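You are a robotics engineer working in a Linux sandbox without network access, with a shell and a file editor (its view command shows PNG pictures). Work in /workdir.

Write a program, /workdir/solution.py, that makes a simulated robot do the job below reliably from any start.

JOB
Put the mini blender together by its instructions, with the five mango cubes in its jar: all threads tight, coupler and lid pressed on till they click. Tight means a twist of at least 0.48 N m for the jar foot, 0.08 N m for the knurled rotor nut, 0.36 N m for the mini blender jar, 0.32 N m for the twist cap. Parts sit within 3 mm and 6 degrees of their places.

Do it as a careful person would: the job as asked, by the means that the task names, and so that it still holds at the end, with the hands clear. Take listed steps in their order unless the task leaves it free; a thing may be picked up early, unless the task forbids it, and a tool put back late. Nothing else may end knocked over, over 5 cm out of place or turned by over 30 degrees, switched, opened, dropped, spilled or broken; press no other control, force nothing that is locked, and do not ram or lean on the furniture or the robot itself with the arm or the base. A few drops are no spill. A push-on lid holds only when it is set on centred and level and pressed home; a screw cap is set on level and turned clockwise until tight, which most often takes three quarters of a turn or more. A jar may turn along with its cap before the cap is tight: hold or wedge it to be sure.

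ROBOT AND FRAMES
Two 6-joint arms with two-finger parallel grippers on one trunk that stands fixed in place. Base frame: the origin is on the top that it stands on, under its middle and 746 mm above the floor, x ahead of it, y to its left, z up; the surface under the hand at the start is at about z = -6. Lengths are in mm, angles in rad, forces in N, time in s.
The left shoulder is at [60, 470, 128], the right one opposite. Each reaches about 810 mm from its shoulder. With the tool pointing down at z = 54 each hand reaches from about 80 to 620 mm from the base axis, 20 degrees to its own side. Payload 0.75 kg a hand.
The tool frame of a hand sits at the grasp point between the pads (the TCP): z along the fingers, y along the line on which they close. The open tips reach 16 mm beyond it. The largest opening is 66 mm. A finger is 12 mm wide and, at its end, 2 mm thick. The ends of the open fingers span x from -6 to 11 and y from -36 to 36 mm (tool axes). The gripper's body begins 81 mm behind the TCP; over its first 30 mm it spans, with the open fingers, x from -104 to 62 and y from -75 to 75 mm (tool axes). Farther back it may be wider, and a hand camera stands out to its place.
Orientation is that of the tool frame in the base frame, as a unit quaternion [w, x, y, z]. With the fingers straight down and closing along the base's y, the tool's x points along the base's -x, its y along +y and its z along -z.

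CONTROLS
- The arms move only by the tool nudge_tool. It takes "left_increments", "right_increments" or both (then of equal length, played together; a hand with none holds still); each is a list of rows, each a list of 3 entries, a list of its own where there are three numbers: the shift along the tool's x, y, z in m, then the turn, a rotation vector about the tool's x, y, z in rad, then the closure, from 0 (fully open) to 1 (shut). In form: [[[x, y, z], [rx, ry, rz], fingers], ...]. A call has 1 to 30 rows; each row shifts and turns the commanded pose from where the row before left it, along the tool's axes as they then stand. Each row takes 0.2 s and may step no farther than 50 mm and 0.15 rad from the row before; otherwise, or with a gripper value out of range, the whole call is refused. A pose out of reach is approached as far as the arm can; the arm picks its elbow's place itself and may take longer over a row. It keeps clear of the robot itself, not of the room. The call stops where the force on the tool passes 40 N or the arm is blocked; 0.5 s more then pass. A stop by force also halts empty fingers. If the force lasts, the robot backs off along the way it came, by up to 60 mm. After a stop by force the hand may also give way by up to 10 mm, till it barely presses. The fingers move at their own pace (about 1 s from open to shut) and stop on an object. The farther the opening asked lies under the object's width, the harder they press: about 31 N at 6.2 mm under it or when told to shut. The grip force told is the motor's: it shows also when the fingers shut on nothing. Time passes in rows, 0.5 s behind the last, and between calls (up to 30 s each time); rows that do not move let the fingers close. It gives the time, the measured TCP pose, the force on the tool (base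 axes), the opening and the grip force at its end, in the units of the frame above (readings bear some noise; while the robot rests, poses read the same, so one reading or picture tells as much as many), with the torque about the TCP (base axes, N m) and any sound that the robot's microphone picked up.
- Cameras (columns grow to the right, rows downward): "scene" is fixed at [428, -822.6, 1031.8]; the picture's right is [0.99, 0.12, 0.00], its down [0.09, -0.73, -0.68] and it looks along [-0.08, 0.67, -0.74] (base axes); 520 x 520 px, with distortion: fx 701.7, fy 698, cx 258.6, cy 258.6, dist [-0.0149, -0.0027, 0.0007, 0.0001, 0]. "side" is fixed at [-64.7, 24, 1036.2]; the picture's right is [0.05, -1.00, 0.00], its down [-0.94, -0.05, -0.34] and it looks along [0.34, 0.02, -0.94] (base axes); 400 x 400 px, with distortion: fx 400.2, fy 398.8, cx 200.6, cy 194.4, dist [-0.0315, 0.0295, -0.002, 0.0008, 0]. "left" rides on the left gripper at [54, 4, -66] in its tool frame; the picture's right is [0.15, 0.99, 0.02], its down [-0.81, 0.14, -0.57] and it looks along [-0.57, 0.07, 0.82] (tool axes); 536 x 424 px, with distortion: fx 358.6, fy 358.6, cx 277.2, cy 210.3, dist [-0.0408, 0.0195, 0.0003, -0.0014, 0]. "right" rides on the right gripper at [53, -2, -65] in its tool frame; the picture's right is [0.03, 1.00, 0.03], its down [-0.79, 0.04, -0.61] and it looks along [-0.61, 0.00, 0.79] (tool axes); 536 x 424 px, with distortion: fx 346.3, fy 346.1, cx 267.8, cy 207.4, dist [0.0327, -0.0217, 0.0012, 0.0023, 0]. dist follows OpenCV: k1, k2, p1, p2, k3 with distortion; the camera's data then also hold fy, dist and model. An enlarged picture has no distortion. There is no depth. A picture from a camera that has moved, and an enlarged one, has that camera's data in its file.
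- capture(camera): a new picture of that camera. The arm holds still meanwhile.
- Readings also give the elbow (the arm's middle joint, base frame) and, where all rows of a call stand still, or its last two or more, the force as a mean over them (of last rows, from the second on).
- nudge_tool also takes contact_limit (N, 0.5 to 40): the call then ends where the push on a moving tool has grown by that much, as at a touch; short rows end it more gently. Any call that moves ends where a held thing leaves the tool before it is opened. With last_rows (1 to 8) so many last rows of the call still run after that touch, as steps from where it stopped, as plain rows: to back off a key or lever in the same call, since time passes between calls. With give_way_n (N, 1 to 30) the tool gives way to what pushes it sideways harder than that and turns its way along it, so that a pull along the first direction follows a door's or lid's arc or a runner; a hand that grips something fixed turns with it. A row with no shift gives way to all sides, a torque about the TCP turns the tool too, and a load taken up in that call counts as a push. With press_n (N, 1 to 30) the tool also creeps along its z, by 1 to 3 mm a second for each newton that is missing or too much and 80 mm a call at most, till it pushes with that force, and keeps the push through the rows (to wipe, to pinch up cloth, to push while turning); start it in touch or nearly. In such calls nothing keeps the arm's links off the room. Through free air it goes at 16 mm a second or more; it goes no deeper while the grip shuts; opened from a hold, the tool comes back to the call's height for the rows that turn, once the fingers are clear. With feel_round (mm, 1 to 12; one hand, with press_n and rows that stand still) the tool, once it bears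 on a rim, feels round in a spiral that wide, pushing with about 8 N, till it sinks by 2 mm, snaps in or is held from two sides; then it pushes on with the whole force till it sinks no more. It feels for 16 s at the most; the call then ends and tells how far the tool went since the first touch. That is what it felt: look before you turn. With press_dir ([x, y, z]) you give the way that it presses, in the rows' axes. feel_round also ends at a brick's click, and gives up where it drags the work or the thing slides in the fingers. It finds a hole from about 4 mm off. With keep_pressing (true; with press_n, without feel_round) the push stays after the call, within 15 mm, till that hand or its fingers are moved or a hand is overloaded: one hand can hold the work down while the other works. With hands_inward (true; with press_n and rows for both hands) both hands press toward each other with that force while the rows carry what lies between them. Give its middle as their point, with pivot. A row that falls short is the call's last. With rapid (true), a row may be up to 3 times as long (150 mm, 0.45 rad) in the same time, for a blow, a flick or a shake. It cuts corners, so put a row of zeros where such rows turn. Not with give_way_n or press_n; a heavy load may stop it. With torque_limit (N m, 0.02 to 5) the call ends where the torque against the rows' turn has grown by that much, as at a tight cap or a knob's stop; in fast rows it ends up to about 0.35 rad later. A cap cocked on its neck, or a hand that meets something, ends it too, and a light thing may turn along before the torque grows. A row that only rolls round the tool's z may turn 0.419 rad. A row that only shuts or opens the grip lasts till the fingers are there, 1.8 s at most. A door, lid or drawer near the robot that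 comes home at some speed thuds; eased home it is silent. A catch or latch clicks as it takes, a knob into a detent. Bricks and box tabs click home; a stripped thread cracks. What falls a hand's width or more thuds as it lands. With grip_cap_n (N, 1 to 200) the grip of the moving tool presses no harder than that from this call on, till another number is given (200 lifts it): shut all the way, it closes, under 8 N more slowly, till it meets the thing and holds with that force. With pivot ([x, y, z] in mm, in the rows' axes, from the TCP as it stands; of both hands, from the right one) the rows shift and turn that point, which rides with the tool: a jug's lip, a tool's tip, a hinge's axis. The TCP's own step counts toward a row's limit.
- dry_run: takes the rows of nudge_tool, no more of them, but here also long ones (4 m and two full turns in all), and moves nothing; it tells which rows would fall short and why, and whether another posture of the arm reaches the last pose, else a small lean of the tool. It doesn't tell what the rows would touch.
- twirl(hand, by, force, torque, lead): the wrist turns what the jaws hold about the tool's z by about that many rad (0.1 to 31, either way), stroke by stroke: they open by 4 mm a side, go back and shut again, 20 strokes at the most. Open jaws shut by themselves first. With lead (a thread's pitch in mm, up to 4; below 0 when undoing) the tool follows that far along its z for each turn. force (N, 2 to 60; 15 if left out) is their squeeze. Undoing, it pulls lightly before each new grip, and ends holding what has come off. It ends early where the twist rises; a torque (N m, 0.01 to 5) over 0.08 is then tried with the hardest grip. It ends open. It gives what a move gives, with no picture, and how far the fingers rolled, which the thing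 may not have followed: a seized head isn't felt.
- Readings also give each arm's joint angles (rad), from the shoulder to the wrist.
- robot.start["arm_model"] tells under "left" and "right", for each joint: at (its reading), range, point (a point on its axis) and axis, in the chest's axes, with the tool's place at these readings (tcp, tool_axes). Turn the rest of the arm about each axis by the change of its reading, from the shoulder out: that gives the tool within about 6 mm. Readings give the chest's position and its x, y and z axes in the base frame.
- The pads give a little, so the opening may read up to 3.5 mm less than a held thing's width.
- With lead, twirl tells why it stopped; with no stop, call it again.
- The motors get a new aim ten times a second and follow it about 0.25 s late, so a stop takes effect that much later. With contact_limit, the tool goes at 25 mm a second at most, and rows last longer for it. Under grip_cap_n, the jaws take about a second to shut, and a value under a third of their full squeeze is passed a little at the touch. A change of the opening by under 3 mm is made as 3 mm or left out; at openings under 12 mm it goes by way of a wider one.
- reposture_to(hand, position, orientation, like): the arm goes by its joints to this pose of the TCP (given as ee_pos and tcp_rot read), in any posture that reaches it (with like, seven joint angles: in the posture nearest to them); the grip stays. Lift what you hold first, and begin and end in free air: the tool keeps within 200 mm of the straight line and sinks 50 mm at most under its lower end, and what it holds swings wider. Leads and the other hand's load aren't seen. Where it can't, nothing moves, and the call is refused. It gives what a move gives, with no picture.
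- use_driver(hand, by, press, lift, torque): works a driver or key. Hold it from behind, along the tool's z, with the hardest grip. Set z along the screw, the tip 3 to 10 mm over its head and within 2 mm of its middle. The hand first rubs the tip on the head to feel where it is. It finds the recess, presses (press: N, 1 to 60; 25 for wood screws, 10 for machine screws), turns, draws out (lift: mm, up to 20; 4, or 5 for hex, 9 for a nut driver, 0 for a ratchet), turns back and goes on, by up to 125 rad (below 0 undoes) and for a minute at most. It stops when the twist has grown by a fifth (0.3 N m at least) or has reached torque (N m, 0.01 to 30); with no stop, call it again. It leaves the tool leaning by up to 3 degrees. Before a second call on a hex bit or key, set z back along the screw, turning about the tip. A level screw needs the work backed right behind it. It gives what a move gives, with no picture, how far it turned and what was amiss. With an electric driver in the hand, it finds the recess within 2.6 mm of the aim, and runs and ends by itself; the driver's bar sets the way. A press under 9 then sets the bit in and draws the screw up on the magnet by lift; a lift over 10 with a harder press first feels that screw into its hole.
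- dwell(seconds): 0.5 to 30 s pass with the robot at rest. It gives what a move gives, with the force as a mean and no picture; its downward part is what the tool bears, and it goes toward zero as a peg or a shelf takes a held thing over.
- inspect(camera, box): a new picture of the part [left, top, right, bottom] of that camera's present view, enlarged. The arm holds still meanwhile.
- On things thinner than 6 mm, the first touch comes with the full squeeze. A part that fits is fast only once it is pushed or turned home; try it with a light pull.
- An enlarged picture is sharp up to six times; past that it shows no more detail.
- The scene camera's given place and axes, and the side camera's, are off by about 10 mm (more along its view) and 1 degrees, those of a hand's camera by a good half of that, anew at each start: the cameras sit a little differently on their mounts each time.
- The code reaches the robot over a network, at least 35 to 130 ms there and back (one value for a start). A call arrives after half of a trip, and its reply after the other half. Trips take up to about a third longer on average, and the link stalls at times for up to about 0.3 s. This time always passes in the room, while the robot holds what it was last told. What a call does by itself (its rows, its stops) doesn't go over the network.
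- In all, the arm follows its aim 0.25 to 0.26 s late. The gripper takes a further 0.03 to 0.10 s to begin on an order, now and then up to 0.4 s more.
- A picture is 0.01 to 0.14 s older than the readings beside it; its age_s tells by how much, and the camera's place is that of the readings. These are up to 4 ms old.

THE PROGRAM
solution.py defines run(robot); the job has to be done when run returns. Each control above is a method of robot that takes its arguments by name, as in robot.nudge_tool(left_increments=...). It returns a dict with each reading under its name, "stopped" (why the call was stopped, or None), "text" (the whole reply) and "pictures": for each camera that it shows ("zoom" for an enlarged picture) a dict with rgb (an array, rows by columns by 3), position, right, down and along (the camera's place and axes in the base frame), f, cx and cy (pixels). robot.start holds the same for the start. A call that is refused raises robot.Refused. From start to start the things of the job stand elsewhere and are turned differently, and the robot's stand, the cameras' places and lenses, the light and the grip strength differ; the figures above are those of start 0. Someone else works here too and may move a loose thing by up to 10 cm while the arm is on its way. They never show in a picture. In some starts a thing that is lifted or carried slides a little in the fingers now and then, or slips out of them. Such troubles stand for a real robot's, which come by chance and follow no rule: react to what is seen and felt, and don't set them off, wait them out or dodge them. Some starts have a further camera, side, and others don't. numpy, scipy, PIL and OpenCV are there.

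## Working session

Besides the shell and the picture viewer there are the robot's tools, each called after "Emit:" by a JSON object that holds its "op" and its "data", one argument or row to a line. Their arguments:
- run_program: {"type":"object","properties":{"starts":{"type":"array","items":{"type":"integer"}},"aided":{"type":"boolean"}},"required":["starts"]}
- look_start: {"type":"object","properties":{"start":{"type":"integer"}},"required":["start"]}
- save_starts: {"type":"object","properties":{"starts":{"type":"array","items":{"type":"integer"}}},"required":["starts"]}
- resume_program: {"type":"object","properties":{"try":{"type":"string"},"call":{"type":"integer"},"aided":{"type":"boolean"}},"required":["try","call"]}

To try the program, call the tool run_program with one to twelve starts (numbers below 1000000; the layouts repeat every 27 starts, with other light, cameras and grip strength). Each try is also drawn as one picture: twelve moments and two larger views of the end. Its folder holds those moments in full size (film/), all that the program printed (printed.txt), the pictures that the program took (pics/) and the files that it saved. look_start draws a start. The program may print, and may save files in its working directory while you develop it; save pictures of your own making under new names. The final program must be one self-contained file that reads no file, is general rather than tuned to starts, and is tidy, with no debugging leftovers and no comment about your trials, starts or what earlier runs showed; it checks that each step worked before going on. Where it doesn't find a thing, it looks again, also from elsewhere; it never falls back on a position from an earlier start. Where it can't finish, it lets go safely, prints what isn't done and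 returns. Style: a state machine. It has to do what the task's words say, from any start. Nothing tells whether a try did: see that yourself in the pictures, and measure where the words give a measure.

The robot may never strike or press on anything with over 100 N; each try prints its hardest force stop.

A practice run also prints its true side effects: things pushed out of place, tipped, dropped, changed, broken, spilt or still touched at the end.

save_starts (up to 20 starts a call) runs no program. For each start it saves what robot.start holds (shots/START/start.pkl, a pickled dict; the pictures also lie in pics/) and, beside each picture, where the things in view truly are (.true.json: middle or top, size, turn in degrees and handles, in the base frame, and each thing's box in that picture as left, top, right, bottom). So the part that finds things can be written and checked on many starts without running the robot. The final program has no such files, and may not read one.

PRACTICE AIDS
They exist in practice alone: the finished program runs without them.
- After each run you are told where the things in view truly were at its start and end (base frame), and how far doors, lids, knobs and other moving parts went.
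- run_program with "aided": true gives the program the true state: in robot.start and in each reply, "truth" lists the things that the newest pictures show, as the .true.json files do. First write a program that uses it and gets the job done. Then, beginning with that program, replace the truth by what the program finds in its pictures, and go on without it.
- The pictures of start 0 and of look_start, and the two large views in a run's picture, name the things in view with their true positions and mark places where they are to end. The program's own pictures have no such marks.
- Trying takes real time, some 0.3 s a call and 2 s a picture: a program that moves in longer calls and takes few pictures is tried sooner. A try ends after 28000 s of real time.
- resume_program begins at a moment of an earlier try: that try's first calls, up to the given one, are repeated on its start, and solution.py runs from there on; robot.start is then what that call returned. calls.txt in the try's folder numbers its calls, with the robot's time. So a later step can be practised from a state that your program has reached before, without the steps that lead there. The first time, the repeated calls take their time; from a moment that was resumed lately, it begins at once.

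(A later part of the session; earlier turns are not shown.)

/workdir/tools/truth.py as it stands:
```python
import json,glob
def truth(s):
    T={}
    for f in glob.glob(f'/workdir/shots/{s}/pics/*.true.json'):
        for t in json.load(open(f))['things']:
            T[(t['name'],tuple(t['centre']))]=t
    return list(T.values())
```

```bash
cd /workdir && cat src/p70_plans.py src/p80_job.py
```

```text
# ---------------------------------------------------------------- choosing grips

LEANS = sorted(np.arange(-6, 11) / 10, key=lambda lean: abs(lean - 0.01))
NOTCH = np.pi / 36                          # the step by which turns are planned


class Hold:
    """One arm's grip on a part, at a lean and a turn about the part."""

    def __init__(self, arm, part, grip, lean, scale):
        self.arm, self.part, self.grip, self.lean = arm, part, grip, lean
        self.tool, self.opening = grip.hold(lean, scale)                # the tool's pose on the part
        self.loose = grip.loosened(self.opening)
        self.way = ((part.height - grip.tip) * scale + 20) / np.cos(lean)      # back along the fingers, to be clear

    def about(self, angle):
        hold = copy(self)
        hold.tool = spin(angle) @ self.tool
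        return hold


class Planner:
    """Chooses holds that the arms reach and that have room."""

    def __init__(self, room):
        self.room = room
        self.body = np.vstack([block.skin for block in HAND_BODY])

    def holds(self, part, arms):
        """The ways to hold a part, the most upright first."""
        holds = [Hold(arm, part, grip, lean, self.room.scale) for lean in LEANS for grip in part.grips for arm in arms]
        return [hold for hold in holds if hold.lean >= hold.grip.least_lean and hold.loose > 12]

    def strokes(self, hold, frame, rise=0.0):
        """For each notch of a hold's turn about a part on the blender, how many notches on it is still possible."""
        arm, obstacles = hold.arm, Obstacles(self.room.bodies())
        tools = [frame @ spin(k * NOTCH) @ hold.tool for k in range(72)]
        possible = [min(arm.leeway(tool), arm.leeway(raised(tool, rise)), arm.leeway(backed(tool, hold.way))) > 0
                    and obstacles.gap(tool, self.body) > 8 for tool in tools]
        return np.array([np.argmin(np.roll(possible, -k - 1)[::-1]) for k in range(72)])

    def stroke(self, arm, centre, most):
        """The tool's poses on a clockwise turn from where it is, as far as it can go."""
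        start, tools = arm.true_pose(arm.aim), []
        things, other_hand, skin = Obstacles(self.room.bodies()), Obstacles(self.room.other[arm].bodies()), arm.skin
        for angle in np.arange(NOTCH, most, NOTCH):
            tool = turned(start, centre, angle)
            if arm.leeway(tool) < -0.03 or things.gap(tool, self.body) < 5 or other_hand.gap(tool, skin) < 0:
                break
            tools.append(tool)
        return tools

    @staticmethod
    def merit(hold, notches, turn):
        return min(notches * NOTCH, turn + 0.4) - 1.5 * abs(hold.lean) - 0.5 * hold.part.grips.index(hold.grip)

    def for_picking(self, thing):
        """The best hold for taking a loose thing up and bringing it to its seat."""
        room, part, best = self.room, thing.part, (-np.inf, None)
        around, below = Obstacles(room.bodies(but=thing)), Obstacles(room.bodies() + [room.floor])
        for hold in self.holds(part, room.arms):
            if self.merit(hold, 72, part.turn) < best[0] or apart(hold.arm.shoulder, thing.place) > 720:
                continue
            notches = 72 if part is CUBE else self.strokes(hold, room.seat(part), part.entry + 4).max()
            for option in [hold.about(np.radians(yaw)) for yaw in hold.grip.yaws if notches]:
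                tool = thing.frame @ option.tool
                tools = tool, backed(tool, hold.way), raised(tool, 30)
                leeway = min(hold.arm.leeway(tool) for tool in tools)
                if leeway > 0:
                    skin = np.vstack([finger.skin for finger in fingers(hold.loose)])
                    gap = min(min(around.gap(tool, skin), below.gap(tool, self.body) - 8) for tool in tools)
                    merit = self.merit(hold, notches, part.turn) + 0.5 * min(leeway - 0.5, 0) + 0.15 * min(gap - 9, 0)
                    best = max(best, (merit, option), key=lambda item: item[0]) if gap > -3 else best
        if not best[1]:
            raise Trouble("no hand gets at it")
        #D log('plan', part.name, best[1].arm.name, 'lean', best[1].lean, 'merit', round(best[0], 2))
        return best[1]

    def for_placing(self, hold):
        """The turn with which a held part is best set on its seat: with room to screw, and in the other hand's view."""
        part, seat = hold.part, self.room.seat(hold.part)
        notches = self.strokes(hold, seat, part.entry + 4)
        sight = unit((self.room.other[hold.arm].frame - seat)[:2, 3])

        def merit(k):
            tool = seat @ spin(k * NOTCH) @ hold.tool
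            return (self.merit(hold, notches[k], part.turn) + min(hold.arm.leeway(tool), 0.3)
                    - 18 / part.girth * abs(tool[:2, 1] @ sight))

        if not notches.any():
            raise Trouble("its seat is out of reach")
        return spin(max(np.flatnonzero(notches), key=merit) * NOTCH)

    def for_turning(self, part, frame, turn):
        """The best hold for turning a part on the blender by an angle."""
        options = [(self.merit(hold, notches[yaw // 5], turn), hold, yaw) for hold in self.holds(part, self.room.arms)
                   for notches in [self.strokes(hold, frame)] for yaw in hold.grip.yaws if notches[yaw // 5] > 2]
        if not options:
            raise Trouble("no hand gets at it")
        _, hold, yaw = max(options, key=lambda option: option[0])
        #D log('plan turn', part.name, hold.arm.name, 'lean', hold.lean, 'grip', hold.grip.width, 'merit', _)
        return hold.about(np.radians(yaw))

    def for_steadying(self, part, turner, tools):
        """The other hand's hold on a part under the one being turned, clear of most of the turning hand's poses."""
        room, seat, options = self.room, self.room.seat(part), []
        turning = [Obstacles([(block, tool) for block in HAND_BODY + fingers(turner.loose)]) for tool in tools[::2]]
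        for lean in (-0.9, -1.1, -1.3):
            hold = Hold(room.other[turner.arm], part, part.grips[0], lean, room.scale)
            skin = np.vstack([self.body] + [finger.skin for finger in fingers(hold.opening)])
            for k in np.flatnonzero(self.strokes(hold, seat)):
                option = hold.about(k * NOTCH)
                gaps = np.minimum.accumulate([hand.gap(seat @ option.tool, skin) for hand in turning])
                if gaps[0] > 0:
                    options.append((np.clip(gaps, -1, 8).sum() + hold.arm.leeway(seat @ option.tool) + lean, option))
        if not options:
            raise Trouble(f"the other hand does not get at the {part.name}")
        return max(options, key=lambda option: option[0])[1]

    def for_filling(self, arm, opening):
        """The hold that reaches farthest into the jar with the fingers opened so far."""
        seat = self.room.seat(JAR)
        options = [hold.about(bearing(seat[:3, 3] - arm.shoulder)) for hold in self.holds(JAR, [arm])
                   if hold.opening > opening + 8]
        for hold in sorted(options, key=lambda hold: hold.grip.tip):
            if min(arm.leeway(backed(seat @ hold.tool, way)) for way in (0, hold.way + 15)) > 0:
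                return hold
        raise Trouble("the jar is out of reach")


# ---------------------------------------------------------------- the job

MOST_TROUBLES = 6                           # for one part
TORQUE_STOP = "torque"


class Job:
    """A state machine: each state is a method that returns the next one."""

    def __init__(self, robot):
        self.link = Link(robot)
        self.room = Room(self.link)
        self.finder, self.planner = Finder(self.room), Planner(self.room)
        self.to_do = list(STEPS)
        self.gripping = []                  # the holds that are shut on something
        self.hold = None                    # the newest hold on the part in work
        self.in_hand = None                 # that part's pose in the tool frame
        self.begin_part()

    def begin_part(self):
        self.thing = None                   # the part in work, where it was last let go or seen
        self.set_in = False                 # whether it has been set on its seat
        self.turned = 0.0
        self.troubles = 0

    @property
    def part(self):
        return self.to_do[0]

    @property
    def arm(self):
        return self.hold.arm

    def work(self, state):
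        while state:
            #D enter(self, state)
            try:
                state = state()
            except Trouble as trouble:
                print(f"{self.part.name}, {state.__name__}: {trouble}")
                self.troubles += 1
                state = self.recover if self.troubles < MOST_TROUBLES else self.finish

    # ------------------------------------------------------------ handling

    def take(self, hold, frame):
        """Shut a hand on a part that stands still; returns the part's pose in the tool frame."""
        arm, part = hold.arm, hold.part
        arm.jaws = hold.loose
        self.room.travel(arm, backed(frame @ hold.tool, hold.way))
        seen = self.room.cameras[arm].look_for(part.shape.sized(self.room.scale), frame, 7)
        if not seen.support:
            raise Trouble("it is not where it was")
        frame = upright(Estimate(frame, [1.5, 1.5, 1, 0.002, 0.002, 0.1]).refined(seen).frame)
        #D log('take', part.name, off(part, frame))
        tool = frame @ hold.tool
        arm.settle(backed(tool, hold.way - 8), 1.5, 3, 0.03)
        for way in (6, 0):
            arm.move(backed(tool, way), 5)
            if np.linalg.norm(arm.miss(backed(tool, way))[:3]) > 7:
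                raise Trouble("the fingers met something")
            if way:
                arm.settle(backed(tool, way), 0.8, 1.2)
        in_hand = inverse(arm.frame) @ frame
        in_hand[1, 3] = inverse(hold.tool)[1, 3]
        #D log('  miss', arm.miss(tool)[:3])
        self.gripping.append(hold)
        arm.grip(OPENING if hold.grip.inside else 0, hold.grip.force)
        #D log('  gripped', arm.opening, round(hold.opening, 1), arm.reading('grip_force'), arm.miss(tool)[:3])
        if not hold.grip.holds(arm.opening, hold.opening):
            raise Trouble("the fingers missed it")
        return in_hand

    def let_go(self):
        """Open the hands that grip something, and draw them back."""
        holds, self.gripping = self.gripping, []
        for hold in holds:
            hold.arm.relax()
        for hold in holds:
            hold.arm.load = hold.arm.load[:0]
            hold.arm.grip(hold.loose)
        for hold in holds[::-1]:
            hold.arm.anchor()
            hold.arm.move(backed(hold.arm.frame, hold.way), 6)

    def watch(self, arm):
        """Bring an arm's camera to look at the seat from beside the other hand's work."""
        seat = self.room.seat(self.part)
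        lifted = raised(seat, self.part.grips[0].tip)
        return self.room.face(arm, seat[:3, 3] + 10 * UP, 320, 0.5, avoid=[(WORKSPACE, lifted)])

    def find_seat(self, arm):
        """Make sure with one arm's camera of where the blender stands."""
        room = self.room
        for _ in range(3):
            found = self.watch(arm).look_for(room.stack_shape(self.part), room.seat(self.part), 20)
            if found.support:
                room.base.frame = shift(*found.place[:2], room.base.place[2])
                return
            self.finder.find_base(arm)
        raise Trouble("its seat is not to be seen")

    def held(self):
        """Where the held part should be by now."""
        tool = self.arm.frame
        frame, lever = tool @ self.in_hand, np.eye(6)
        lever[:3, 3:] = np.cross(np.eye(3), frame[:3, 3] - apply(tool, TIP)).T
        return Estimate(frame, lever @ rotated(np.diag([2, 0.5, 2, 0.02, 0.05, 0.03]) ** 2, tool[:3, :3]) @ lever.T)

    def measure(self, expected, radius=6):
        """Where the part and its seat are, by both cameras."""
        room = self.room
        shape, stack = self.part.shape.sized(room.scale), room.stack_shape(self.part)
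        seat = Estimate(room.seat(self.part), [4, 4, 1.2, 0.006, 0.006, 0.1])
        own, other = [[camera.look_for(shape, expected.frame, radius, 0.08, behind=[(stack, seat.frame)]),
                       camera.look_for(stack, seat.frame, radius + 4, behind=[(shape, expected.frame)])]
                      for camera in (room.cameras[self.arm], room.cameras[room.other[self.arm]])]
        part, seat = fused([expected.refined(own[0]), seat.refined(own[1])], other)
        room.base.frame = shift(*seat.place - self.part.seat * room.scale * UP)
        #D measured(self, expected, own, other, part, seat)
        return part, seat

    # ------------------------------------------------------------ states

    def calibrate(self):
        room = self.room
        self.finder.find_mounts()
        self.finder.find_base(room.arms[0])
        for arm in room.arms:
            self.finder.survey_base(arm)
            room.park(arm)
        room.table = room.base.place[2]
        room.fixtures.append((LEAFLET, room.base.frame))
        return self.take_stock

    def take_stock(self):
        room = self.room
        self.finder.take_stock(self.to_do)
        if not self.finder.lacks(JAR, self.to_do):
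            room.floor = TRAYS, shift(z=room.table)
        for thing in [thing for thing in room.loose if thing.part in (FOOT, LID)]:
            for roll in (-1.2, 1.2):
                self.finder.calibrate_on(room.nearer_arm(thing.place), thing, (210, 0.05, roll), 18)
        room.base.frame = shift(*room.survey[room.base])
        return self.find

    def find(self):
        room, last_seen = self.room, [self.thing.place[:2]] if self.thing else []
        for _ in range(4):
            self.finder.take_stock([self.part], last_seen)
            things = [thing for thing in room.loose if thing.part is self.part]
            if not things:
                break
            self.thing = max(things, key=lambda thing: thing.score)
            if self.finder.locate(self.thing):
                return self.pick
            last_seen = [self.thing.place[:2]]
        raise Trouble("it is not to be found")

    def pick(self):
        room = self.room
        self.hold = self.planner.for_picking(self.thing)
        self.find_seat(room.other[self.arm])
        self.in_hand = self.take(self.hold, self.thing.frame)
        room.loose.remove(self.thing)
        self.arm.load = apply(self.in_hand, self.part.body.skin * room.scale)
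        self.arm.move(raised(self.arm.frame, 30), 8)
        return self.fill if self.part is CUBE else self.place

    def place(self):
        """Line the held part up over its seat, and lower it till it bears on it."""
        room, arm, part = self.room, self.arm, self.part
        turn = self.planner.for_placing(self.hold)

        def above(height):
            return raised(room.seat(part) @ turn @ inverse(self.in_hand), height * room.scale)

        room.travel(arm, above(part.entry + 22))
        for look in range(5):
            found, seat = self.measure(self.held())
            if not seat.support or not found.support:
                raise Trouble("it is not seen over its seat")
            self.in_hand = inverse(arm.frame) @ found.frame
            if look and apart(found.place, seat.place) < 0.8:
                break
            arm.move(above(part.entry + 4), 5)
            arm.settle(above(part.entry + 4), 0.5)
        self.link.heard = ""
        loosely = part.rests == part.entry
        for height in np.arange(part.rests - (0 if loosely else 5), part.entry + 2, 5)[::-1]:
            arm.move(above(height), 2)
            reached = -arm.miss(above(0))[2] / room.scale
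            #D log('  lower', round(height, 1), 'reached', round(reached, 1), arm.miss(above(0))[:2], arm.reading('wrist_force'), truly(part))
            if reached > height + 4.5:
                break
        if reached > max((part.rests + part.entry) / 2, part.rests + 2.5 * loosely) + 0.5:
            raise Trouble("it does not go in")
        self.set_in = True
        return getattr(self, part.fastening)

    def lay(self):
        return self.check

    def press(self):
        arm, joints = self.arm, self.arm.joints
        for force in (12, 20, 26, 32):
            if "snap" in self.link.heard or arm.send([joints], 3, 0, force, self.held().place):
                break
            #D log('  press', force, self.link.heard, arm.reading('wrist_force'), (self.held().frame - self.room.seat(self.part))[:3, 3])
        if "snap" not in self.link.heard:
            raise Trouble("it does not click")
        return self.check

    def screw(self):
        """One stroke: briskly till the twist rises, then slowly till it is tight."""
        arm, part, start = self.arm, self.part, self.arm.joints
        centre = apply(arm.frame @ self.in_hand, self.hold.grip.tip * UP)
        arm.go([start], eager=0, press=part.push, at=centre)
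        if part is CAP:
            steadying = self.planner.for_steadying(LID, self.hold, self.planner.stroke(arm, centre, part.turn))
            self.take(steadying, self.room.seat(LID))
        stopped = None
        for most, limit, rows in ((2 * np.pi, part.twist / 2, 1), (0.9, part.twist, 4)):
            path = arm.route(self.planner.stroke(arm, centre, most))
            path = [step for ends in zip([arm.aim] + path, path) for step in np.linspace(*ends, rows + 1)[1:]]
            before = arm.frame
            stopped = arm.send(path, press=part.push, at=centre, torque_limit=limit)
            self.turned += (0.3 - rotvec(arm.frame[:3, :3] @ before[:3, :3].T)[2]) % (2 * np.pi) - 0.3
            #D log('  stroke', len(path), stopped, 'turned', round(np.degrees(self.turned)), 'M', arm.reading('torque'), 'F', arm.reading('wrist_force'), arm.opening, (self.held().frame - self.room.seat(part))[:3, 3], truly(part))
            if not stopped:
                break
            if TORQUE_STOP not in stopped:
                raise Trouble(stopped)
            arm.go([arm.joints], eager=0, press=part.push, at=centre)
        if stopped:
            return self.check
        if self.turned > 1.3 * part.turn + 4:
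            self.turned = 0.0
            raise Trouble("it does not get tight")
        return self.regrip

    def release(self):
        """Let the part go where it is set in; returns where it and its seat are seen then."""
        if self.hold in self.gripping:
            self.thing.frame = upright(self.held().frame)
            if self.part.fastening == "lay":
                self.thing.frame[2, 3] = self.room.seat(self.part)[2, 3]
        self.let_go()
        found, seat = self.measure(Estimate(self.thing.frame, [4, 4, 4, 0.05, 0.05, 1]), 8)
        if not found.support:
            self.set_in = False
            raise Trouble("it is not on its seat")
        self.thing.frame = upright(found.frame)
        return found, seat

    def regrip(self):
        self.release()
        watcher = self.room.other[self.arm]
        self.hold = self.planner.for_turning(self.part, self.thing.frame, max(self.part.turn - self.turned, 0.8))
        if self.arm is watcher:
            self.watch(self.room.other[watcher])
        self.in_hand = self.take(self.hold, self.thing.frame)
        return getattr(self, self.part.fastening)

    def check(self):
        found, seat = self.release()
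        aside = apart(found.place, seat.place) if seat.support else 0
        if aside > 3 or found.place[2] - seat.place[2] > 2.2 or tilt_of(found.frame) > 0.1:
            raise Trouble("it does not sit right")
        self.room.built.append(self.part)
        return self.go_on

    def fill(self):
        """Lower a cube into the jar and let it go there."""
        room, arm = self.room, self.arm
        opening = self.hold.opening + 6
        mouth = self.planner.for_filling(arm, opening)
        room.travel(arm, backed(room.seat(JAR) @ mouth.tool, mouth.way + 15))
        if not self.measure(self.held())[1].support:
            raise Trouble("the jar is not where it was")
        tool = room.seat(JAR) @ mouth.tool
        arm.settle(backed(tool, mouth.way), 1.5, 3, 0.03)
        arm.move(tool, 6)
        if not self.hold.grip.holds(arm.opening, self.hold.opening):
            raise Trouble("it is no longer in the fingers")
        self.hold.loose, self.hold.way = opening, mouth.way
        self.let_go()
        return self.go_on

    def go_on(self):
        self.to_do.pop(0)
        self.begin_part()
        return self.find if self.to_do else self.finish

    def recover(self):
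        room = self.room
        if not room.fixtures[-1][0] is LEAFLET:
            return self.calibrate
        if self.set_in:
            return self.regrip
        if self.gripping and self.hold.grip.holds(self.arm.opening, self.hold.opening) and self.thing not in room.loose:
            self.arm.move(raised(self.arm.frame, 25), 6)
            self.find_seat(room.other[self.arm])
            return self.fill if self.part is CUBE else self.place
        if self.gripping and self.thing not in room.loose:
            self.thing.frame = self.held().frame
        elif self.hold and not self.gripping:
            self.arm.move(backed(self.arm.frame), 8)
        self.let_go()
        return self.find

    def finish(self):
        """Put down what is still held, take the hands away and tell what is left."""
        room = self.room
        try:
            if self.gripping and not self.set_in:
                tool = self.thing.frame @ inverse(self.in_hand)
                room.travel(self.arm, raised(tool, 30))
                self.arm.move(tool, 5)
            self.let_go()
            for arm in room.arms:
                room.park(arm)
        except Trouble as trouble:
            print(f"The hands could not be taken away: {trouble}")
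        print("Not done: " + ", ".join(part.name for part in self.to_do) if self.to_do else "The blender is together.")


def run(robot):
    job = Job(robot)
    job.work(job.calibrate)
```

```bash
cd /workdir && cat tools/lib.py tools/ed.py; grep -v -e travel -e ' face' runs/046_start5/dev.txt | head -70
```

```text
import sys,glob,pickle,json,os,time
import numpy as np
for _f in sorted(glob.glob('/workdir/src/p[0-9]*.py'))+['/workdir/tools/dev.py']: exec(compile(open(_f).read(),_f,'exec'))
sys.path.insert(0,'/workdir/tools')
from truth import truth
from PIL import Image
SC=[1.036,0.99,0.975,1.,0.986,1.026,0.964,1.008,0.997,0.997,0.966,0.966,1.031,0.975,1.031,1.031,1.011,0.986,0.966,0.984,1.017,0.994,1.017,1.01,1.023,1.017,0.982]
def load(f):
    p=json.load(open(f+'.json')); p['rgb']=np.array(Image.open(f+'.png').convert('RGB')); return p
def overlay(view,items,k=1,crop=None,text='',gamma=.75):
    im=cv2.resize(((view.rgb/255.)**gamma*255).astype(np.uint8),None,fx=k,fy=k,interpolation=cv2.INTER_CUBIC); P=[]
    for (shape,frame),col in zip(items,[(0,255,0),(0,255,255),(255,0,255),(255,255,0)]*29):
        t=Trace(view,shape,frame); p=(t.pixels+.5)*k-.5; P.append(p)
        for x,y in np.round(p).astype(int): im[y:y+1+(k>1),x:x+1+(k>1)]=col
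    if crop and len(np.vstack(P)):
        P=np.vstack(P); c=(P.min(0)+P.max(0))/2; r=np.ptp(P,axis=0).max()*.6+4
        M=np.array([[crop/2/r,0,crop/2-c[0]*crop/2/r],[0,crop/2/r,crop/2-c[1]*crop/2/r]])
        im=cv2.warpAffine(im,M,(crop,crop),flags=cv2.INTER_AREA)
    cv2.putText(im,text,(2,12),0,.42,(255,255,0))
    return im
def sheet(ims,cols,out='/tmp/m.png'):
    h=max(i.shape[0] for i in ims); w=max(i.shape[1] for i in ims); cols=min(cols,len(ims))
    W=np.zeros((h*((len(ims)+cols-1)//cols),w*cols,3),np.uint8)
    for k,i in enumerate(ims): W[h*(k//cols):h*(k//cols)+i.shape[0],w*(k%cols):w*(k%cols)+i.shape[1]]=i
    Image.fromarray(W).save(out)
def rundir(run): return glob.glob(f'/workdir/runs/{run}')[0]
def runs(pat): return [os.path.basename(d) for d in sorted(glob.glob(f'/workdir/runs/{pat}'))]
def _all(f):
    f=open(f,'rb')
    while True:
        try: yield _U(f).load()
        except EOFError: return
def readlog(run): return list(_all(rundir(run)+'/log.pkl'))
def loadck(run,n): return _U(open(f'{rundir(run)}/ck/{n}.pkl','rb')).load()[0]
class Rec(dict):
    __getattr__=dict.get
    @property
    def view(o):
        v=View(load(o.file)); v.frame=o.frame
        for b,f in o.blockers:
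            if isinstance(b,np.ndarray): B=Block.__new__(Block); B.faces=b; b=B
            v.blockers.append((b,f))
        return v
    @property
    def sh(o): return o.shape or o.kind.shape.sized(o.scale)
def views(run):
    R=[Rec(o) for o in _all(rundir(run)+'/views.pkl')]
    F=sorted(glob.glob(rundir(run)+'/pics/*.png'),key=lambda f:int(os.path.basename(f).split('_')[0]))
    F=F[-sum(l[1] in('capture','inspect') for l in readlog(run)):]
    for o in R: o['file']=F[o.pic][:-4]; o['run']=run
    return R
import re
def gauge(r): return np.array(re.findall(r'survey right.*off \[(.*?)\]',open(rundir(r)+'/dev.txt').read())[-1].split(),float)
def sub(f,a,b):
    f=f if '/' in f else __import__('glob').glob(f'/workdir/src/{f}*.py')[0]
    s=open(f).read(); assert s.count(a)==1,(f,a,s.count(a)); open(f,'w').write(s.replace(a,b))
def between(f,a,b,new):
    """replace from the start of a up to (not including) b"""
    f=f if '/' in f else __import__('glob').glob(f'/workdir/src/{f}*.py')[0]
    s=open(f).read(); assert s.count(a)==1,(f,a,s.count(a)); i=s.index(a); j=s.index(b,i+1) if b else len(s); open(f,'w').write(s[:i]+new+s[j:])
[0] == coupler:calibrate sim 0s real 0s cpu 0s
[2] mount left 0.93 [ 3.87 -0.88  0.17]
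[4] mount right 0.97 [ 5.96 -4.04  3.58]
[10] survey left base 0.94 at [348.   68.6   0.2] off [-5.   1.6  6.5] 1.0 [ 0.   -0.   -0.   -0.36 -0.01 -0.14] [0. 0. 0.]
[14] survey left base 0.9 at [353.3  67.4  -4.1] off [0.3 0.4 2.2] 1.0202 [-0.   -0.   -0.03  0.19 -0.09 -1.4 ] [-0.  0.  0.]
[17] survey left base 0.93 at [353.6  68.3  -3.6] off [0.6 1.3 2.6] 1.0212 [ 0.02 -0.12 -0.01  0.32  0.02 -1.64] [-0.  0.  0.]
[20] survey left base 0.93 at [353.3  68.   -3.4] off [0.3 1.  2.8] 1.0223 [-0.01 -0.17 -0.03  0.26  0.06 -1.54] [-0.  0.  0.]
[22] survey left base 0.89 at [353.5  67.5  -3.4] off [0.5 0.5 2.8] 1.0236 [-0.02 -0.13 -0.15  0.26  0.12 -1.52] [-0.  0.  0.]
[27] survey right base 0.92 at [351.1  67.8  -4.2] off [-1.9  0.8  2.1] 1.0234 [-1.07 -0.12 -0.07  2.97  1.06  4.06] [ 1.05 -1.02  0.28]
[31] survey right base 0.91 at [351.2  67.8  -3.7] off [-1.8  0.8  2.5] 1.0223 [-0.96 -0.18  0.01  2.76  0.88  4.44] [ 0.96 -0.89  0.3 ]
[34] survey right base 0.93 at [350.9  67.5  -3.8] off [-2.1  0.5  2.4] 1.0225 [-0.96 -0.2   0.04  2.75  0.93  4.48] [ 0.98 -0.83  0.3 ]
[36] survey right base 0.94 at [351.1  67.5  -3.5] off [-1.9  0.5  2.7] 1.0232 [-0.91 -0.33  0.11  2.59  0.89  4.76] [ 0.94 -0.78  0.09]
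[38] survey right base 0.92 at [351.   67.4  -3.6] off [-2.   0.4  2.6] 1.0237 [-0.93 -0.38  0.17  2.63  0.87  4.7 ] [ 0.97 -0.8   0.05]
[39] == coupler:take_stock sim 100s real 75s cpu 12s
[42] hint mango cube 0.98 0.87 at [ 361.1 -275.1    2.7] off [-0.9  1.9 -3.1]
[43] hint mango cube 0.94 0.76 at [ 409.2 -267.5    0.6] off [ 0.2  2.5 -5.1]
[44] hint mango cube 0.89 0.62 at [ 366.2 -219.8    0. ] off [-0.8  3.2 -5.7]
[45] hint rotor nut 0.7 0.85 at [ 427.  -234.8    3.4] off [-0.   2.2 -2.6]
[46]    unseen right twist cap 0.37
[46] hint twist cap 0.36 0.0 at [ 499.5 -242.4    3.1] off [-2.5  4.6  5.1]
[47]    unseen right twist cap 0.25
[47] hint twist cap 0.35 0.0 at [ 489.9 -182.6    3.4] off [-12.1  64.4   5.4]
[50] hint mango cube 0.94 0.93 at [291.  325.9  -3.8] off [-1.   0.9 -2.1]
[51] hint jar foot 0.62 0.75 at [426.9 300.6   2. ] off [-1.1  0.6  3.7]
[52] hint coupler 0.69 0.98 at [231.9 288.6  -0. ] off [-1.1  0.6  2. ]
[53]    unseen left twist cap 0.33
[53] hint twist cap 0.38 0.0 at [389.1 -11.1   5. ] off [-112.9  235.9    7. ]
[54]    unseen left rotor 0.36
[54] hint rotor 0.51 0.0 at [573.1 137.9   2.1] off [ 315.1 -280.1    4.1]
[55]    unseen left rotor 0.47
[55] hint rotor 0.49 0.0 at [518.6 309.3   3.9] off [ 260.6 -108.7    5.9]
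[56]    unseen left twist cap 0.28
[56] hint twist cap 0.35 0.0 at [445.3  70.8   3.6] off [-56.7 317.8   5.6]
[60] hint lid 0.85 0.9 at [ 327.8 -143.7    0.4] off [-3.2 -0.7  2.4]
[61] hint mango cube 0.69 0.77 at [ 218.1 -312.3   -0.2] off [-1.9  1.7  5.5]
[65] hint rotor 0.96 0.87 at [255.2 420.   -0.6] off [-2.8  2.   1.4]
[66] hint sealing ring 0.78 0.81 at [402.9 416.8  22.4] off [-2.1  2.8 -0.6]
[67]    unseen left twist cap 0.28
[67] hint twist cap 0.37 0.0 at [451.7 380.8   3.5] off [-50.3 627.8   5.5]
[71]    unseen right twist cap 0.23
[71] hint twist cap 0.37 0.0 at [313.1 -54.9   2.2] off [-188.9  192.1    4.2]
[77]    unseen right twist cap 0.25
[77] hint twist cap 0.38 0.0 at [310.3 -52.9   3.8] off [-191.7  194.1    5.8]
[78]    unseen right twist cap 0.26
[78] hint twist cap 0.35 0.0 at [314.7 -62.6   2.6] off [-187.3  184.4    4.6]
[81]    unseen left twist cap 0.32
[81] hint twist cap 0.4 0.0 at [320.5 -32.3   3.3] off [-181.5  214.7    5.3]
[82]    unseen left twist cap 0.32
[82] hint twist cap 0.37 0.0 at [313.1 -24.1   5.5] off [-188.9  222.9    7.5]
[87]    unseen left twist cap 0.28
[87] hint twist cap 0.37 0.0 at [-2.7 31.3  1.5] off [-504.7  278.3    3.5]
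[91]    unseen right twist cap 0.36
[91] hint twist cap 0.4 0.0 at [ 499.3 -245.5    7.5] off [-2.7  1.5  9.5]
[98]    unseen right twist cap 0.31
[98] hint twist cap 0.43 0.0 at [ 337.8 -674.9    5.4] off [-164.2 -427.9    7.4]
[99]    unseen right twist cap 0.25
[99] hint twist cap 0.42 0.0 at [ 341.4 -693.8    3.9] off [-160.6 -446.8    5.9]
[103]    unseen left twist cap 0.22
[103] hint twist cap 0.38 0.0 at [251.  609.2   3.9] off [-251.   856.2    5.9]
[107] hint twist cap 0.6 0.68 at [ 498.4 -247.8   -3.1] off [-3.6 -0.8 -1.1]
[119] survey left jar foot 0.78 at [426.7 299.5   1.4] off [-1.3 -0.5  3.2] 1.0236 [-0.22 -0.14 -0.1   0.24  0.1  -1.5 ] [-0.96  0.8  -0.03]
[122] survey left jar foot 0.8 at [427. 300.   3.] off [-1.   0.   4.8] 1.0227 [-0.23 -0.11 -0.31  0.24  0.26 -1.51] [-0.98  0.82 -0.14]
[124] survey right lid 0.84 at [ 328.1 -142.9    1.3] off [-2.9  0.1  3.3] 1.023 [-0.96 -0.4   0.1   2.66  0.95  4.67] [ 0.99 -0.85  0.13]
[127] survey right lid 0.83 at [ 328.1 -142.9    1.3] off [-2.9  0.1  3.3] 1.0231 [-0.95 -0.4   0.1   2.64  0.95  4.69] [ 0.99 -0.84  0.13]
[127] == coupler:find sim 287s real 237s cpu 49s
[132] located coupler at [232.  288.2   0.5] off [-1.   0.2  2.5]
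[132] == coupler:pick sim 303s real 249s cpu 51s
[132] !! coupler, pick: no hand gets at it
[132] == coupler:recover sim 303s real 251s cpu 53s
[132] == coupler:find sim 303s real 251s cpu 53s
```

```bash
cd /workdir; for s in 1 8; do echo ==== $s; grep -v -e travel -e ' face' -e survey -e unseen runs/046_start$s/dev.txt | cut -c1-260; done
```

```text
==== 1
[0] == coupler:calibrate sim 0s real 0s cpu 0s
[2] mount left 0.97 [ 1.43 -9.48 -1.12]
[4] mount right 1.0 [-6.78  3.87  1.92]
[37] == coupler:take_stock sim 95s real 70s cpu 12s
[40] hint mango cube 0.84 0.67 at [ 322.  -284.     0.1] off [-4.  -2.  -6.7]
[41] hint mango cube 0.84 0.81 at [ 274.6 -253.7    3.2] off [-5.4 -3.7 -3.5]
[42] hint mango cube 0.8 0.8 at [ 274.8 -292.6    1.6] off [-4.2 -3.6 -5.1]
[43] hint lid 0.6 0.85 at [ 287.  -140.     0.4] off [-7.  -5.   1.4]
[44] hint twist cap 0.48 0.0 at [ 440.2 -308.1    6.9] off [-7.8  0.9  8.2]
[45] hint rotor 0.6 0.0 at [ 531.8 -139.8    2.4] off [ 249.8 -533.8    3.1]
[46] hint rotor nut 0.56 0.88 at [ 335.5 -234.3    3.6] off [-4.5 -2.3 -3.4]
[47] hint rotor 0.5 0.0 at [460.2 -88.7   2.6] off [ 178.2 -482.7    3.4]
[48] hint twist cap 0.35 0.0 at [ 469.8 -115.9    3. ] off [ 21.8 193.1   4.2]
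[51] hint mango cube 0.94 0.79 at [311.8 328.2   1.3] off [-3.2 -2.8  2.6]
[52] hint coupler 0.87 0.93 at [267.  251.6   2.4] off [-3.  -1.4  3.1]
[53] hint sealing ring 0.7 0.77 at [428.3 390.6  20.9] off [-0.7 -2.4 -1.1]
[54] hint jar foot 0.52 0.75 at [433.9 264.9   1.9] off [-2.1 -3.1  2.9]
[55] hint rotor 0.5 0.0 at [562.8 123.1   4.7] off [ 280.8 -270.9    5.4]
[56] hint twist cap 0.34 0.0 at [459.9 192.    1.5] off [ 11.9 501.    2.7]
[60] hint jar 0.95 0.68 at [ 459.4 -201.    -2.3] off [-4.  -2.2 -1.1]
[61] hint twist cap 0.7 0.53 at [ 446.  -311.9   -3.3] off [-2.  -2.9 -2.1]
[64] hint mango cube 0.52 0.63 at [294.4 140.3   3.9] off [ -20.6 -190.7    5.1]
[68] hint mango cube 0.98 0.86 at [ 147.8 -260.5    7.8] off [-4.2 -6.5 13.1]
[71] hint rotor 0.7 0.87 at [279.2 391.3   1.6] off [-2.8 -2.7  2.4]
[79] == coupler:find sim 174s real 151s cpu 38s
[83] located coupler at [268.1 250.3   0.9] off [-1.9 -2.7  1.7]
[83] == coupler:pick sim 186s real 160s cpu 39s
[83] plan coupler left lean 0.0 merit 0.31
[87] take coupler at [268.1 250.1   1.1] off [-1.9 -2.9  1.8]
[93]   miss [ 0.82 -0.94 -1.1 ]
[94]   gripped 21.4 24.7 28.1 [ 1.   -1.52  0.34]
[95] == coupler:place sim 205s real 175s cpu 40s
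[100]   measure coupler rel [-3.6 -0.8 28.1] tilt [ 0.4 -0.8] | moved [-0.5 -0.9  0.6] own [-1.  -1.4 -2.2](0.74) [0.1 0.2 0.5](0.91) other [ 4.4 12.2 -5.2](0.76) [-1.1 -0.4 -0.6](0.95) TRUE [-3.  -1.  28.2] yaw 35 tilt 1 base yaw 100 tilt 0 [315.0, 88.0]
[115]   measure coupler rel [ 1.  -1.5 11.3] tilt [-0.4  0.9] | moved [0.1 0.  0.2] own [-0.2 -0.5 -0.2](0.92) [0.1 0.1 0.3](0.90) other [-1.4 -0.7 -0.4](0.83) [-1.2 -0.2 -1. ](0.98) TRUE [ 1.  -1.  11.7] yaw 34 tilt 1 base yaw 100 tilt 0 [315.0, 88.0]
[121]   measure coupler rel [0.1 0.  9.6] tilt [-0.3 -0.1] | moved [-0.1  0.2  0.1] own [-0.3 -0.5 -0.3](0.90) [0.  0.1 0.3](0.87) other [-1.7 -1.6 -0. ](0.84) [-1.1 -0.4 -1. ](0.97) TRUE [0.  0.  9.7] yaw 35 tilt 1 base yaw 100 tilt 0 [315.0, 88.0]
[122]   lower 6.2 reached 5.1 [0.7  0.14] [ 1.1 -1.1  4.3] TRUE [0.  0.  5.7] yaw 34 tilt 1 base yaw 100 tilt 0 [315.0, 88.0]
[123]   lower 1.2 reached 0.6 [0.32 0.11] [ 1.5 -3.1  5.4] TRUE [0.  0.  0.7] yaw 34 tilt 1 base yaw 100 tilt 0 [315.0, 88.0]
[124]   lower -3.8 reached 0.2 [-0.09  0.58] [ 2.2 -3.  15. ] TRUE [0.  0.  0.7] yaw 34 tilt 1 base yaw 100 tilt 0 [315.0, 88.0]
[124] == coupler:press sim 234s real 218s cpu 45s
[125]   press 12  [-1.1  1.4 17.4] [-0.04 -0.43  0.04]
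[126]    >> nudge_tool  {'heard': 'snap'}
[126]   press 20 snap [-2.9  3.4 23.2] [-0.6  -0.03 -2.93]
[126] == coupler:check sim 236s real 222s cpu 45s
[133]   measure coupler rel [-0.1 -0.1 -0.6] tilt [-0.2  0.3] | moved [ 0.5 -0.1  2.5] own [-0.1 -0.3  0.2](0.90) [0.1 0.1 0.3](0.87) other [-1.4 -1.  -0.4](0.89) [-1.  -0.3 -1.1](0.95) TRUE [ 0.   0.  -0.3] yaw 34 tilt 0 base yaw 100 tilt 0 [315.0, 88.0]
[133] == coupler:go_on sim 241s real 232s cpu 47s
[133] == jar foot:find sim 241s real 232s cpu 47s
[137] located jar foot at [433.8 265.7   3.2] off [-2.2 -2.3  4.2]
[137] == jar foot:pick sim 254s real 240s cpu 48s
==== 8
[0] == coupler:calibrate sim 0s real 0s cpu 0s
[2] mount left 1.0 [ 4.63  3.43 -2.17]
[4] mount right 0.93 [3.25 5.91 3.64]
[39] == coupler:take_stock sim 96s real 76s cpu 12s
[42] hint jar 0.83 0.59 at [ 285.4 -221.7    2.3] off [-3.9 -2.5  1.3]
[43] hint mango cube 0.91 0.0 at [ 611.2 -249.1    6.5] off [460.2  31.9  -1.7]
[44] hint mango cube 0.8 0.0 at [ 616.1 -248.     2.6] off [465.1  33.   -5.7]
[45] hint lid 0.78 0.85 at [ 139.6 -181.6    1.8] off [-3.4 -0.6  1.1]
[46] hint rotor nut 0.66 0.0 at [ 409.6 -219.9    4.9] off [321.6 112.1  -3.1]
[47] hint mango cube 0.5 0.0 at [ 516.5 -201.5    4.8] off [365.5  79.5  -3.4]
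[48] hint twist cap 0.41 0.0 at [368.   28.5   5.9] off [115.  373.5   5.2]
[49] hint mango cube 0.45 0.0 at [ 403.9 -129.4    5.2] off [252.9 151.6  -3.1]
[50] hint rotor nut 0.5 0.0 at [ 553.5 -200.1    5.1] off [465.5 131.9  -2.9]
[51] hint rotor nut 0.49 0.0 at [ 477.9 -223.7    6.5] off [389.9 108.3  -1.5]
[52] hint rotor nut 0.48 0.0 at [517.6 -77.1   5.8] off [429.6 254.9  -2.2]
[53] hint rotor nut 0.47 0.0 at [ 405.2 -133.     5.3] off [317.2 199.   -2.7]
[56] hint mango cube 0.79 0.83 at [263.2 262.4  -3.1] off [ 3.2 -5.6 -3.8]
[57] hint sealing ring 0.75 0.75 at [389.3 302.1  25.3] off [ 2.3 -4.9  1.3]
[58] hint coupler 0.82 0.93 at [203.7 192.5   4.5] off [ 1.7 -0.5  3.7]
[59] hint twist cap 0.52 0.0 at [371.6  88.3   5. ] off [118.6 433.3   4.2]
[60] hint jar foot 0.54 0.75 at [344.8 181.4   3.6] off [ 0.8 -4.6  2.6]
[64] hint mango cube 0.67 0.0 at [ 506.6 -385.1    3.3] off [361.6 -44.1  -4.9]
[65] hint mango cube 0.53 0.0 at [ 508.1 -387.5    0. ] off [363.1 -46.5  -8.2]
[66] hint mango cube 0.49 0.0 at [ 583.6 -181.7    4.3] off [432.6  99.3  -3.9]
[67] hint mango cube 0.48 0.0 at [ 470.5 -143.8    5.7] off [319.5 137.2  -2.5]
[68] hint twist cap 0.38 0.0 at [ 314.  -134.9    4.8] off [ 61.  210.1   4.1]
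[69] hint twist cap 0.36 0.0 at [ 234.5 -358.5    4.6] off [-18.5 -13.5   3.8]
[70] hint mango cube 0.42 0.53 at [ 383.4 -238.     3.6] off [232.4  43.   -4.7]
[71] hint mango cube 0.41 0.0 at [ 455.  -278.4    3.7] off [304.    2.6  -4.5]
[75] hint twist cap 0.43 0.0 at [435.1 390.1   3.1] off [182.1 735.1   2.4]
[76] hint twist cap 0.43 0.4 at [431.8 374.6  11.8] off [178.8 719.6  11.1]
[77] hint rotor 0.54 0.57 at [242.8 401.3   3. ] off [ 0.8 39.3  2.3]
[78] hint rotor nut 0.52 0.0 at [511.  100.7   4.8] off [423.  432.7  -3.2]
[79] hint rotor 0.54 0.56 at [456.3 353.3   1.8] off [214.3  -8.7   1. ]
[80] hint rotor 0.52 0.59 at [356.2 375.3   6.5] off [114.2  13.3   5.7]
[81] hint mango cube 0.44 0.0 at [182.2 381.7   4.7] off [-77.8 113.7   4. ]
[82] hint rotor nut 0.49 0.0 at [278.7 405.8   3.2] off [190.7 737.8  -4.8]
[83] hint mango cube 0.41 0.52 at [470.3 288.4   3.3] off [210.3  20.4   2.6]
[87] hint twist cap 0.83 0.68 at [ 249.1 -346.2   -1.3] off [-3.9 -1.2 -2.1]
[88] hint mango cube 0.89 0.76 at [ 146.  -281.     2.1] off [-5.   0.  -6.1]
[89] hint mango cube 0.81 0.76 at [ 138.9 -341.7    2.7] off [-6.1 -0.7 -5.5]
[90] hint rotor nut 0.62 0.76 at [  82.6 -331.5    5.5] off [-5.4  0.5 -2.5]
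[91] hint rotor 0.59 0.0 at [ 461.7 -199.7    4.5] off [ 219.7 -561.7    3.8]
[92] hint mango cube 0.5 0.87 at [  92.  -266.7    1.9] off [-7.   2.3 -6.4]
[93] hint mango cube 0.43 0.0 at [ 404.9 -223.8    2.6] off [253.9  57.2  -5.7]
[97] hint rotor 0.7 0.93 at [244.7 358.8   3. ] off [ 2.7 -3.2  2.3]
[98] hint mango cube 0.45 0.52 at [442.5 148.5   3.4] off [ 182.5 -119.5    2.7]
[101] hint mango cube 0.57 0.53 at [351.8   3.9   5.6] off [  91.8 -264.1    4.9]
[102] hint mango cube 0.52 0.0 at [293.8  18.6   3.1] off [  33.8 -249.4    2.4]
[103] hint mango cube 0.47 0.0 at [ 413.2 -229.9    2.5] off [262.2  51.1  -5.8]
[108] hint mango cube 0.53 0.0 at [ 330.6 -278.1    4.6] off [179.6   2.9  -3.6]
[114] hint mango cube 0.5 0.0 at [ 590.6 -148.3    4.5] off [439.6 132.7  -3.8]
[118] hint mango cube 0.53 0.0 at [168.6 353.2   6.9] off [-91.4  85.2   6.1]
[122] hint mango cube 0.51 0.58 at [ 342.9 -253.     7.3] off [191.9  28.   -0.9]
[123] hint mango cube 0.44 0.0 at [ 460.3 -625.2    3.2] off [ 315.3 -284.2   -5. ]
[127] hint mango cube 0.47 0.0 at [187.2 405.6   5.5] off [-72.8 137.6   4.8]
[137] hint mango cube 0.61 0.0 at [ 573.7 -165.7    1.6] off [422.7 115.3  -6.7]
[138] hint mango cube 0.59 0.0 at [ 567.9 -165.2    6.1] off [416.9 115.8  -2.1]
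[139] hint mango cube 0.55 0.0 at [ 420.  -150.     5.3] off [269. 131.  -3.]
[140] hint mango cube 0.54 0.0 at [ 361.4 -193.6    5.1] off [210.4  87.4  -3.1]
[141] hint mango cube 0.51 0.0 at [576.  -48.6   4.4] off [ 316.  -316.6    3.7]
[142] hint mango cube 0.47 0.0 at [ 462.9 -147.3    7.5] off [311.9 133.7  -0.8]
[146] hint mango cube 0.56 0.56 at [ 344.1 -111.3    6.8] off [193.1 169.7  -1.5]
[147] hint mango cube 0.54 0.6 at [347.2 -40.8   5.9] off [196.2 240.2  -2.3]
[157] == coupler:find sim 294s real 272s cpu 59s
[161] located coupler at [203.2 191.9   1. ] off [ 1.2 -1.1  0.3]
[161] == coupler:pick sim 307s real 280s cpu 60s
[161] plan coupler left lean -0.1 merit 0.22
[165] take coupler at [203.3 192.    1. ] off [ 1.3 -1.   0.2]
[170]   miss [ 0.16  1.2  -0.53]
[171]   gripped 21.6 24.8 31.2 [0.18 0.54 1.07]
[172] == coupler:place sim 325s real 293s cpu 62s
[178]   measure coupler rel [ 1.8  1.2 29. ] tilt [-0.5 -6.9] | moved [ 0.7 -0.3  3.4] own [-1.   1.7 -0.3](0.74) [ 0.1  0.1 -0.1](0.90) other [-1.6 14.9 -9.8](0.75) [-0.2  0.2  0.9](0.93) TRUE [ 1.   2.  27.5] yaw -59 tilt 1 base yaw 68 tilt 0 [280.0, -47.0]
[193]   measure coupler rel [-0.5  1.3 10.6] tilt [-0.1  4.4] | moved [-0.6  1.1 -1.3] own [-0.3  0.3 -1. ](0.90) [-0.1  0.  -0.1](0.98) other [-1.7 10.9 -7.2](0.77) [-0.5  0.3  1. ](0.95) TRUE [0.  2.  9.5] yaw -57 tilt 6 base yaw 68 tilt 0 [280.0, -47.0]
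[200]   measure coupler rel [-0.3 -0.4 10.2] tilt [0.1 0.1] | moved [-0.3  0.  -0.4] own [-0.1  0.5 -0.8](0.94) [-0.  -0.  -0.1](0.89) other [-0.2 -3.3  3.2](0.80) [-0.5  0.   0.8](0.95) TRUE [ 0.  -1.  10.5] yaw -60 tilt 1 base yaw 68 tilt 0 [280.0, -47.0]
[201]   lower 6.2 reached 4.6 [0.12 0.55] [ 1.  -2.1  3.7] TRUE [ 0. -1.  5.] yaw -59 tilt 1 base yaw 68 tilt 0 [280.0, -47.0]
[202]   lower 1.2 reached 0.4 [-0.1   0.38] [ 3.1 -5.7  8.6] TRUE [ 0.  -1.   0.5] yaw -59 tilt 1 base yaw 68 tilt 0 [280.0, -47.0]
[203]   lower -3.8 reached 0.4 [-0.18  0.4 ] [ 2.  -3.4 13.8] TRUE [ 0.  -1.   0.5] yaw -59 tilt 1 base yaw 68 tilt 0 [280.0, -47.0]
[203] == coupler:press sim 359s real 334s cpu 68s
[204]   press 12  [ 1.9 -4.4 21.7] [ 0.28 -0.4   0.18]
[205]    >> nudge_tool  {'heard': 'snap'}
[205]   press 20 snap [ 1.5 -1.2 26. ] [ 0.13  0.3  -0.68]
[205] == coupler:check sim 362s real 338s cpu 68s
[212]   measure coupler rel [ 0.1  0.2 -0.3] tilt [-0.3 -0.8] | moved [-0.1 -0.2  0.4] own [ 0.1  0.2 -0. ](0.98) [-0.1 -0.  -0.2](0.96) other [-0.5 -1.6  2. ](0.87) [-0.4  0.   0.9](0.95) TRUE [ 0.   0.  -0.5] yaw -59 tilt 0 base yaw 68 tilt 0 [280.0, -47.0]
[212] == coupler:go_on sim 367s real 347s cpu 69s
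[212] == jar foot:find sim 367s real 347s cpu 69s
[217] located jar foot at [344.6 182.3   4. ] off [ 0.6 -3.7  3. ]
[217] == jar foot:pick sim 387s real 358s cpu 71s
```

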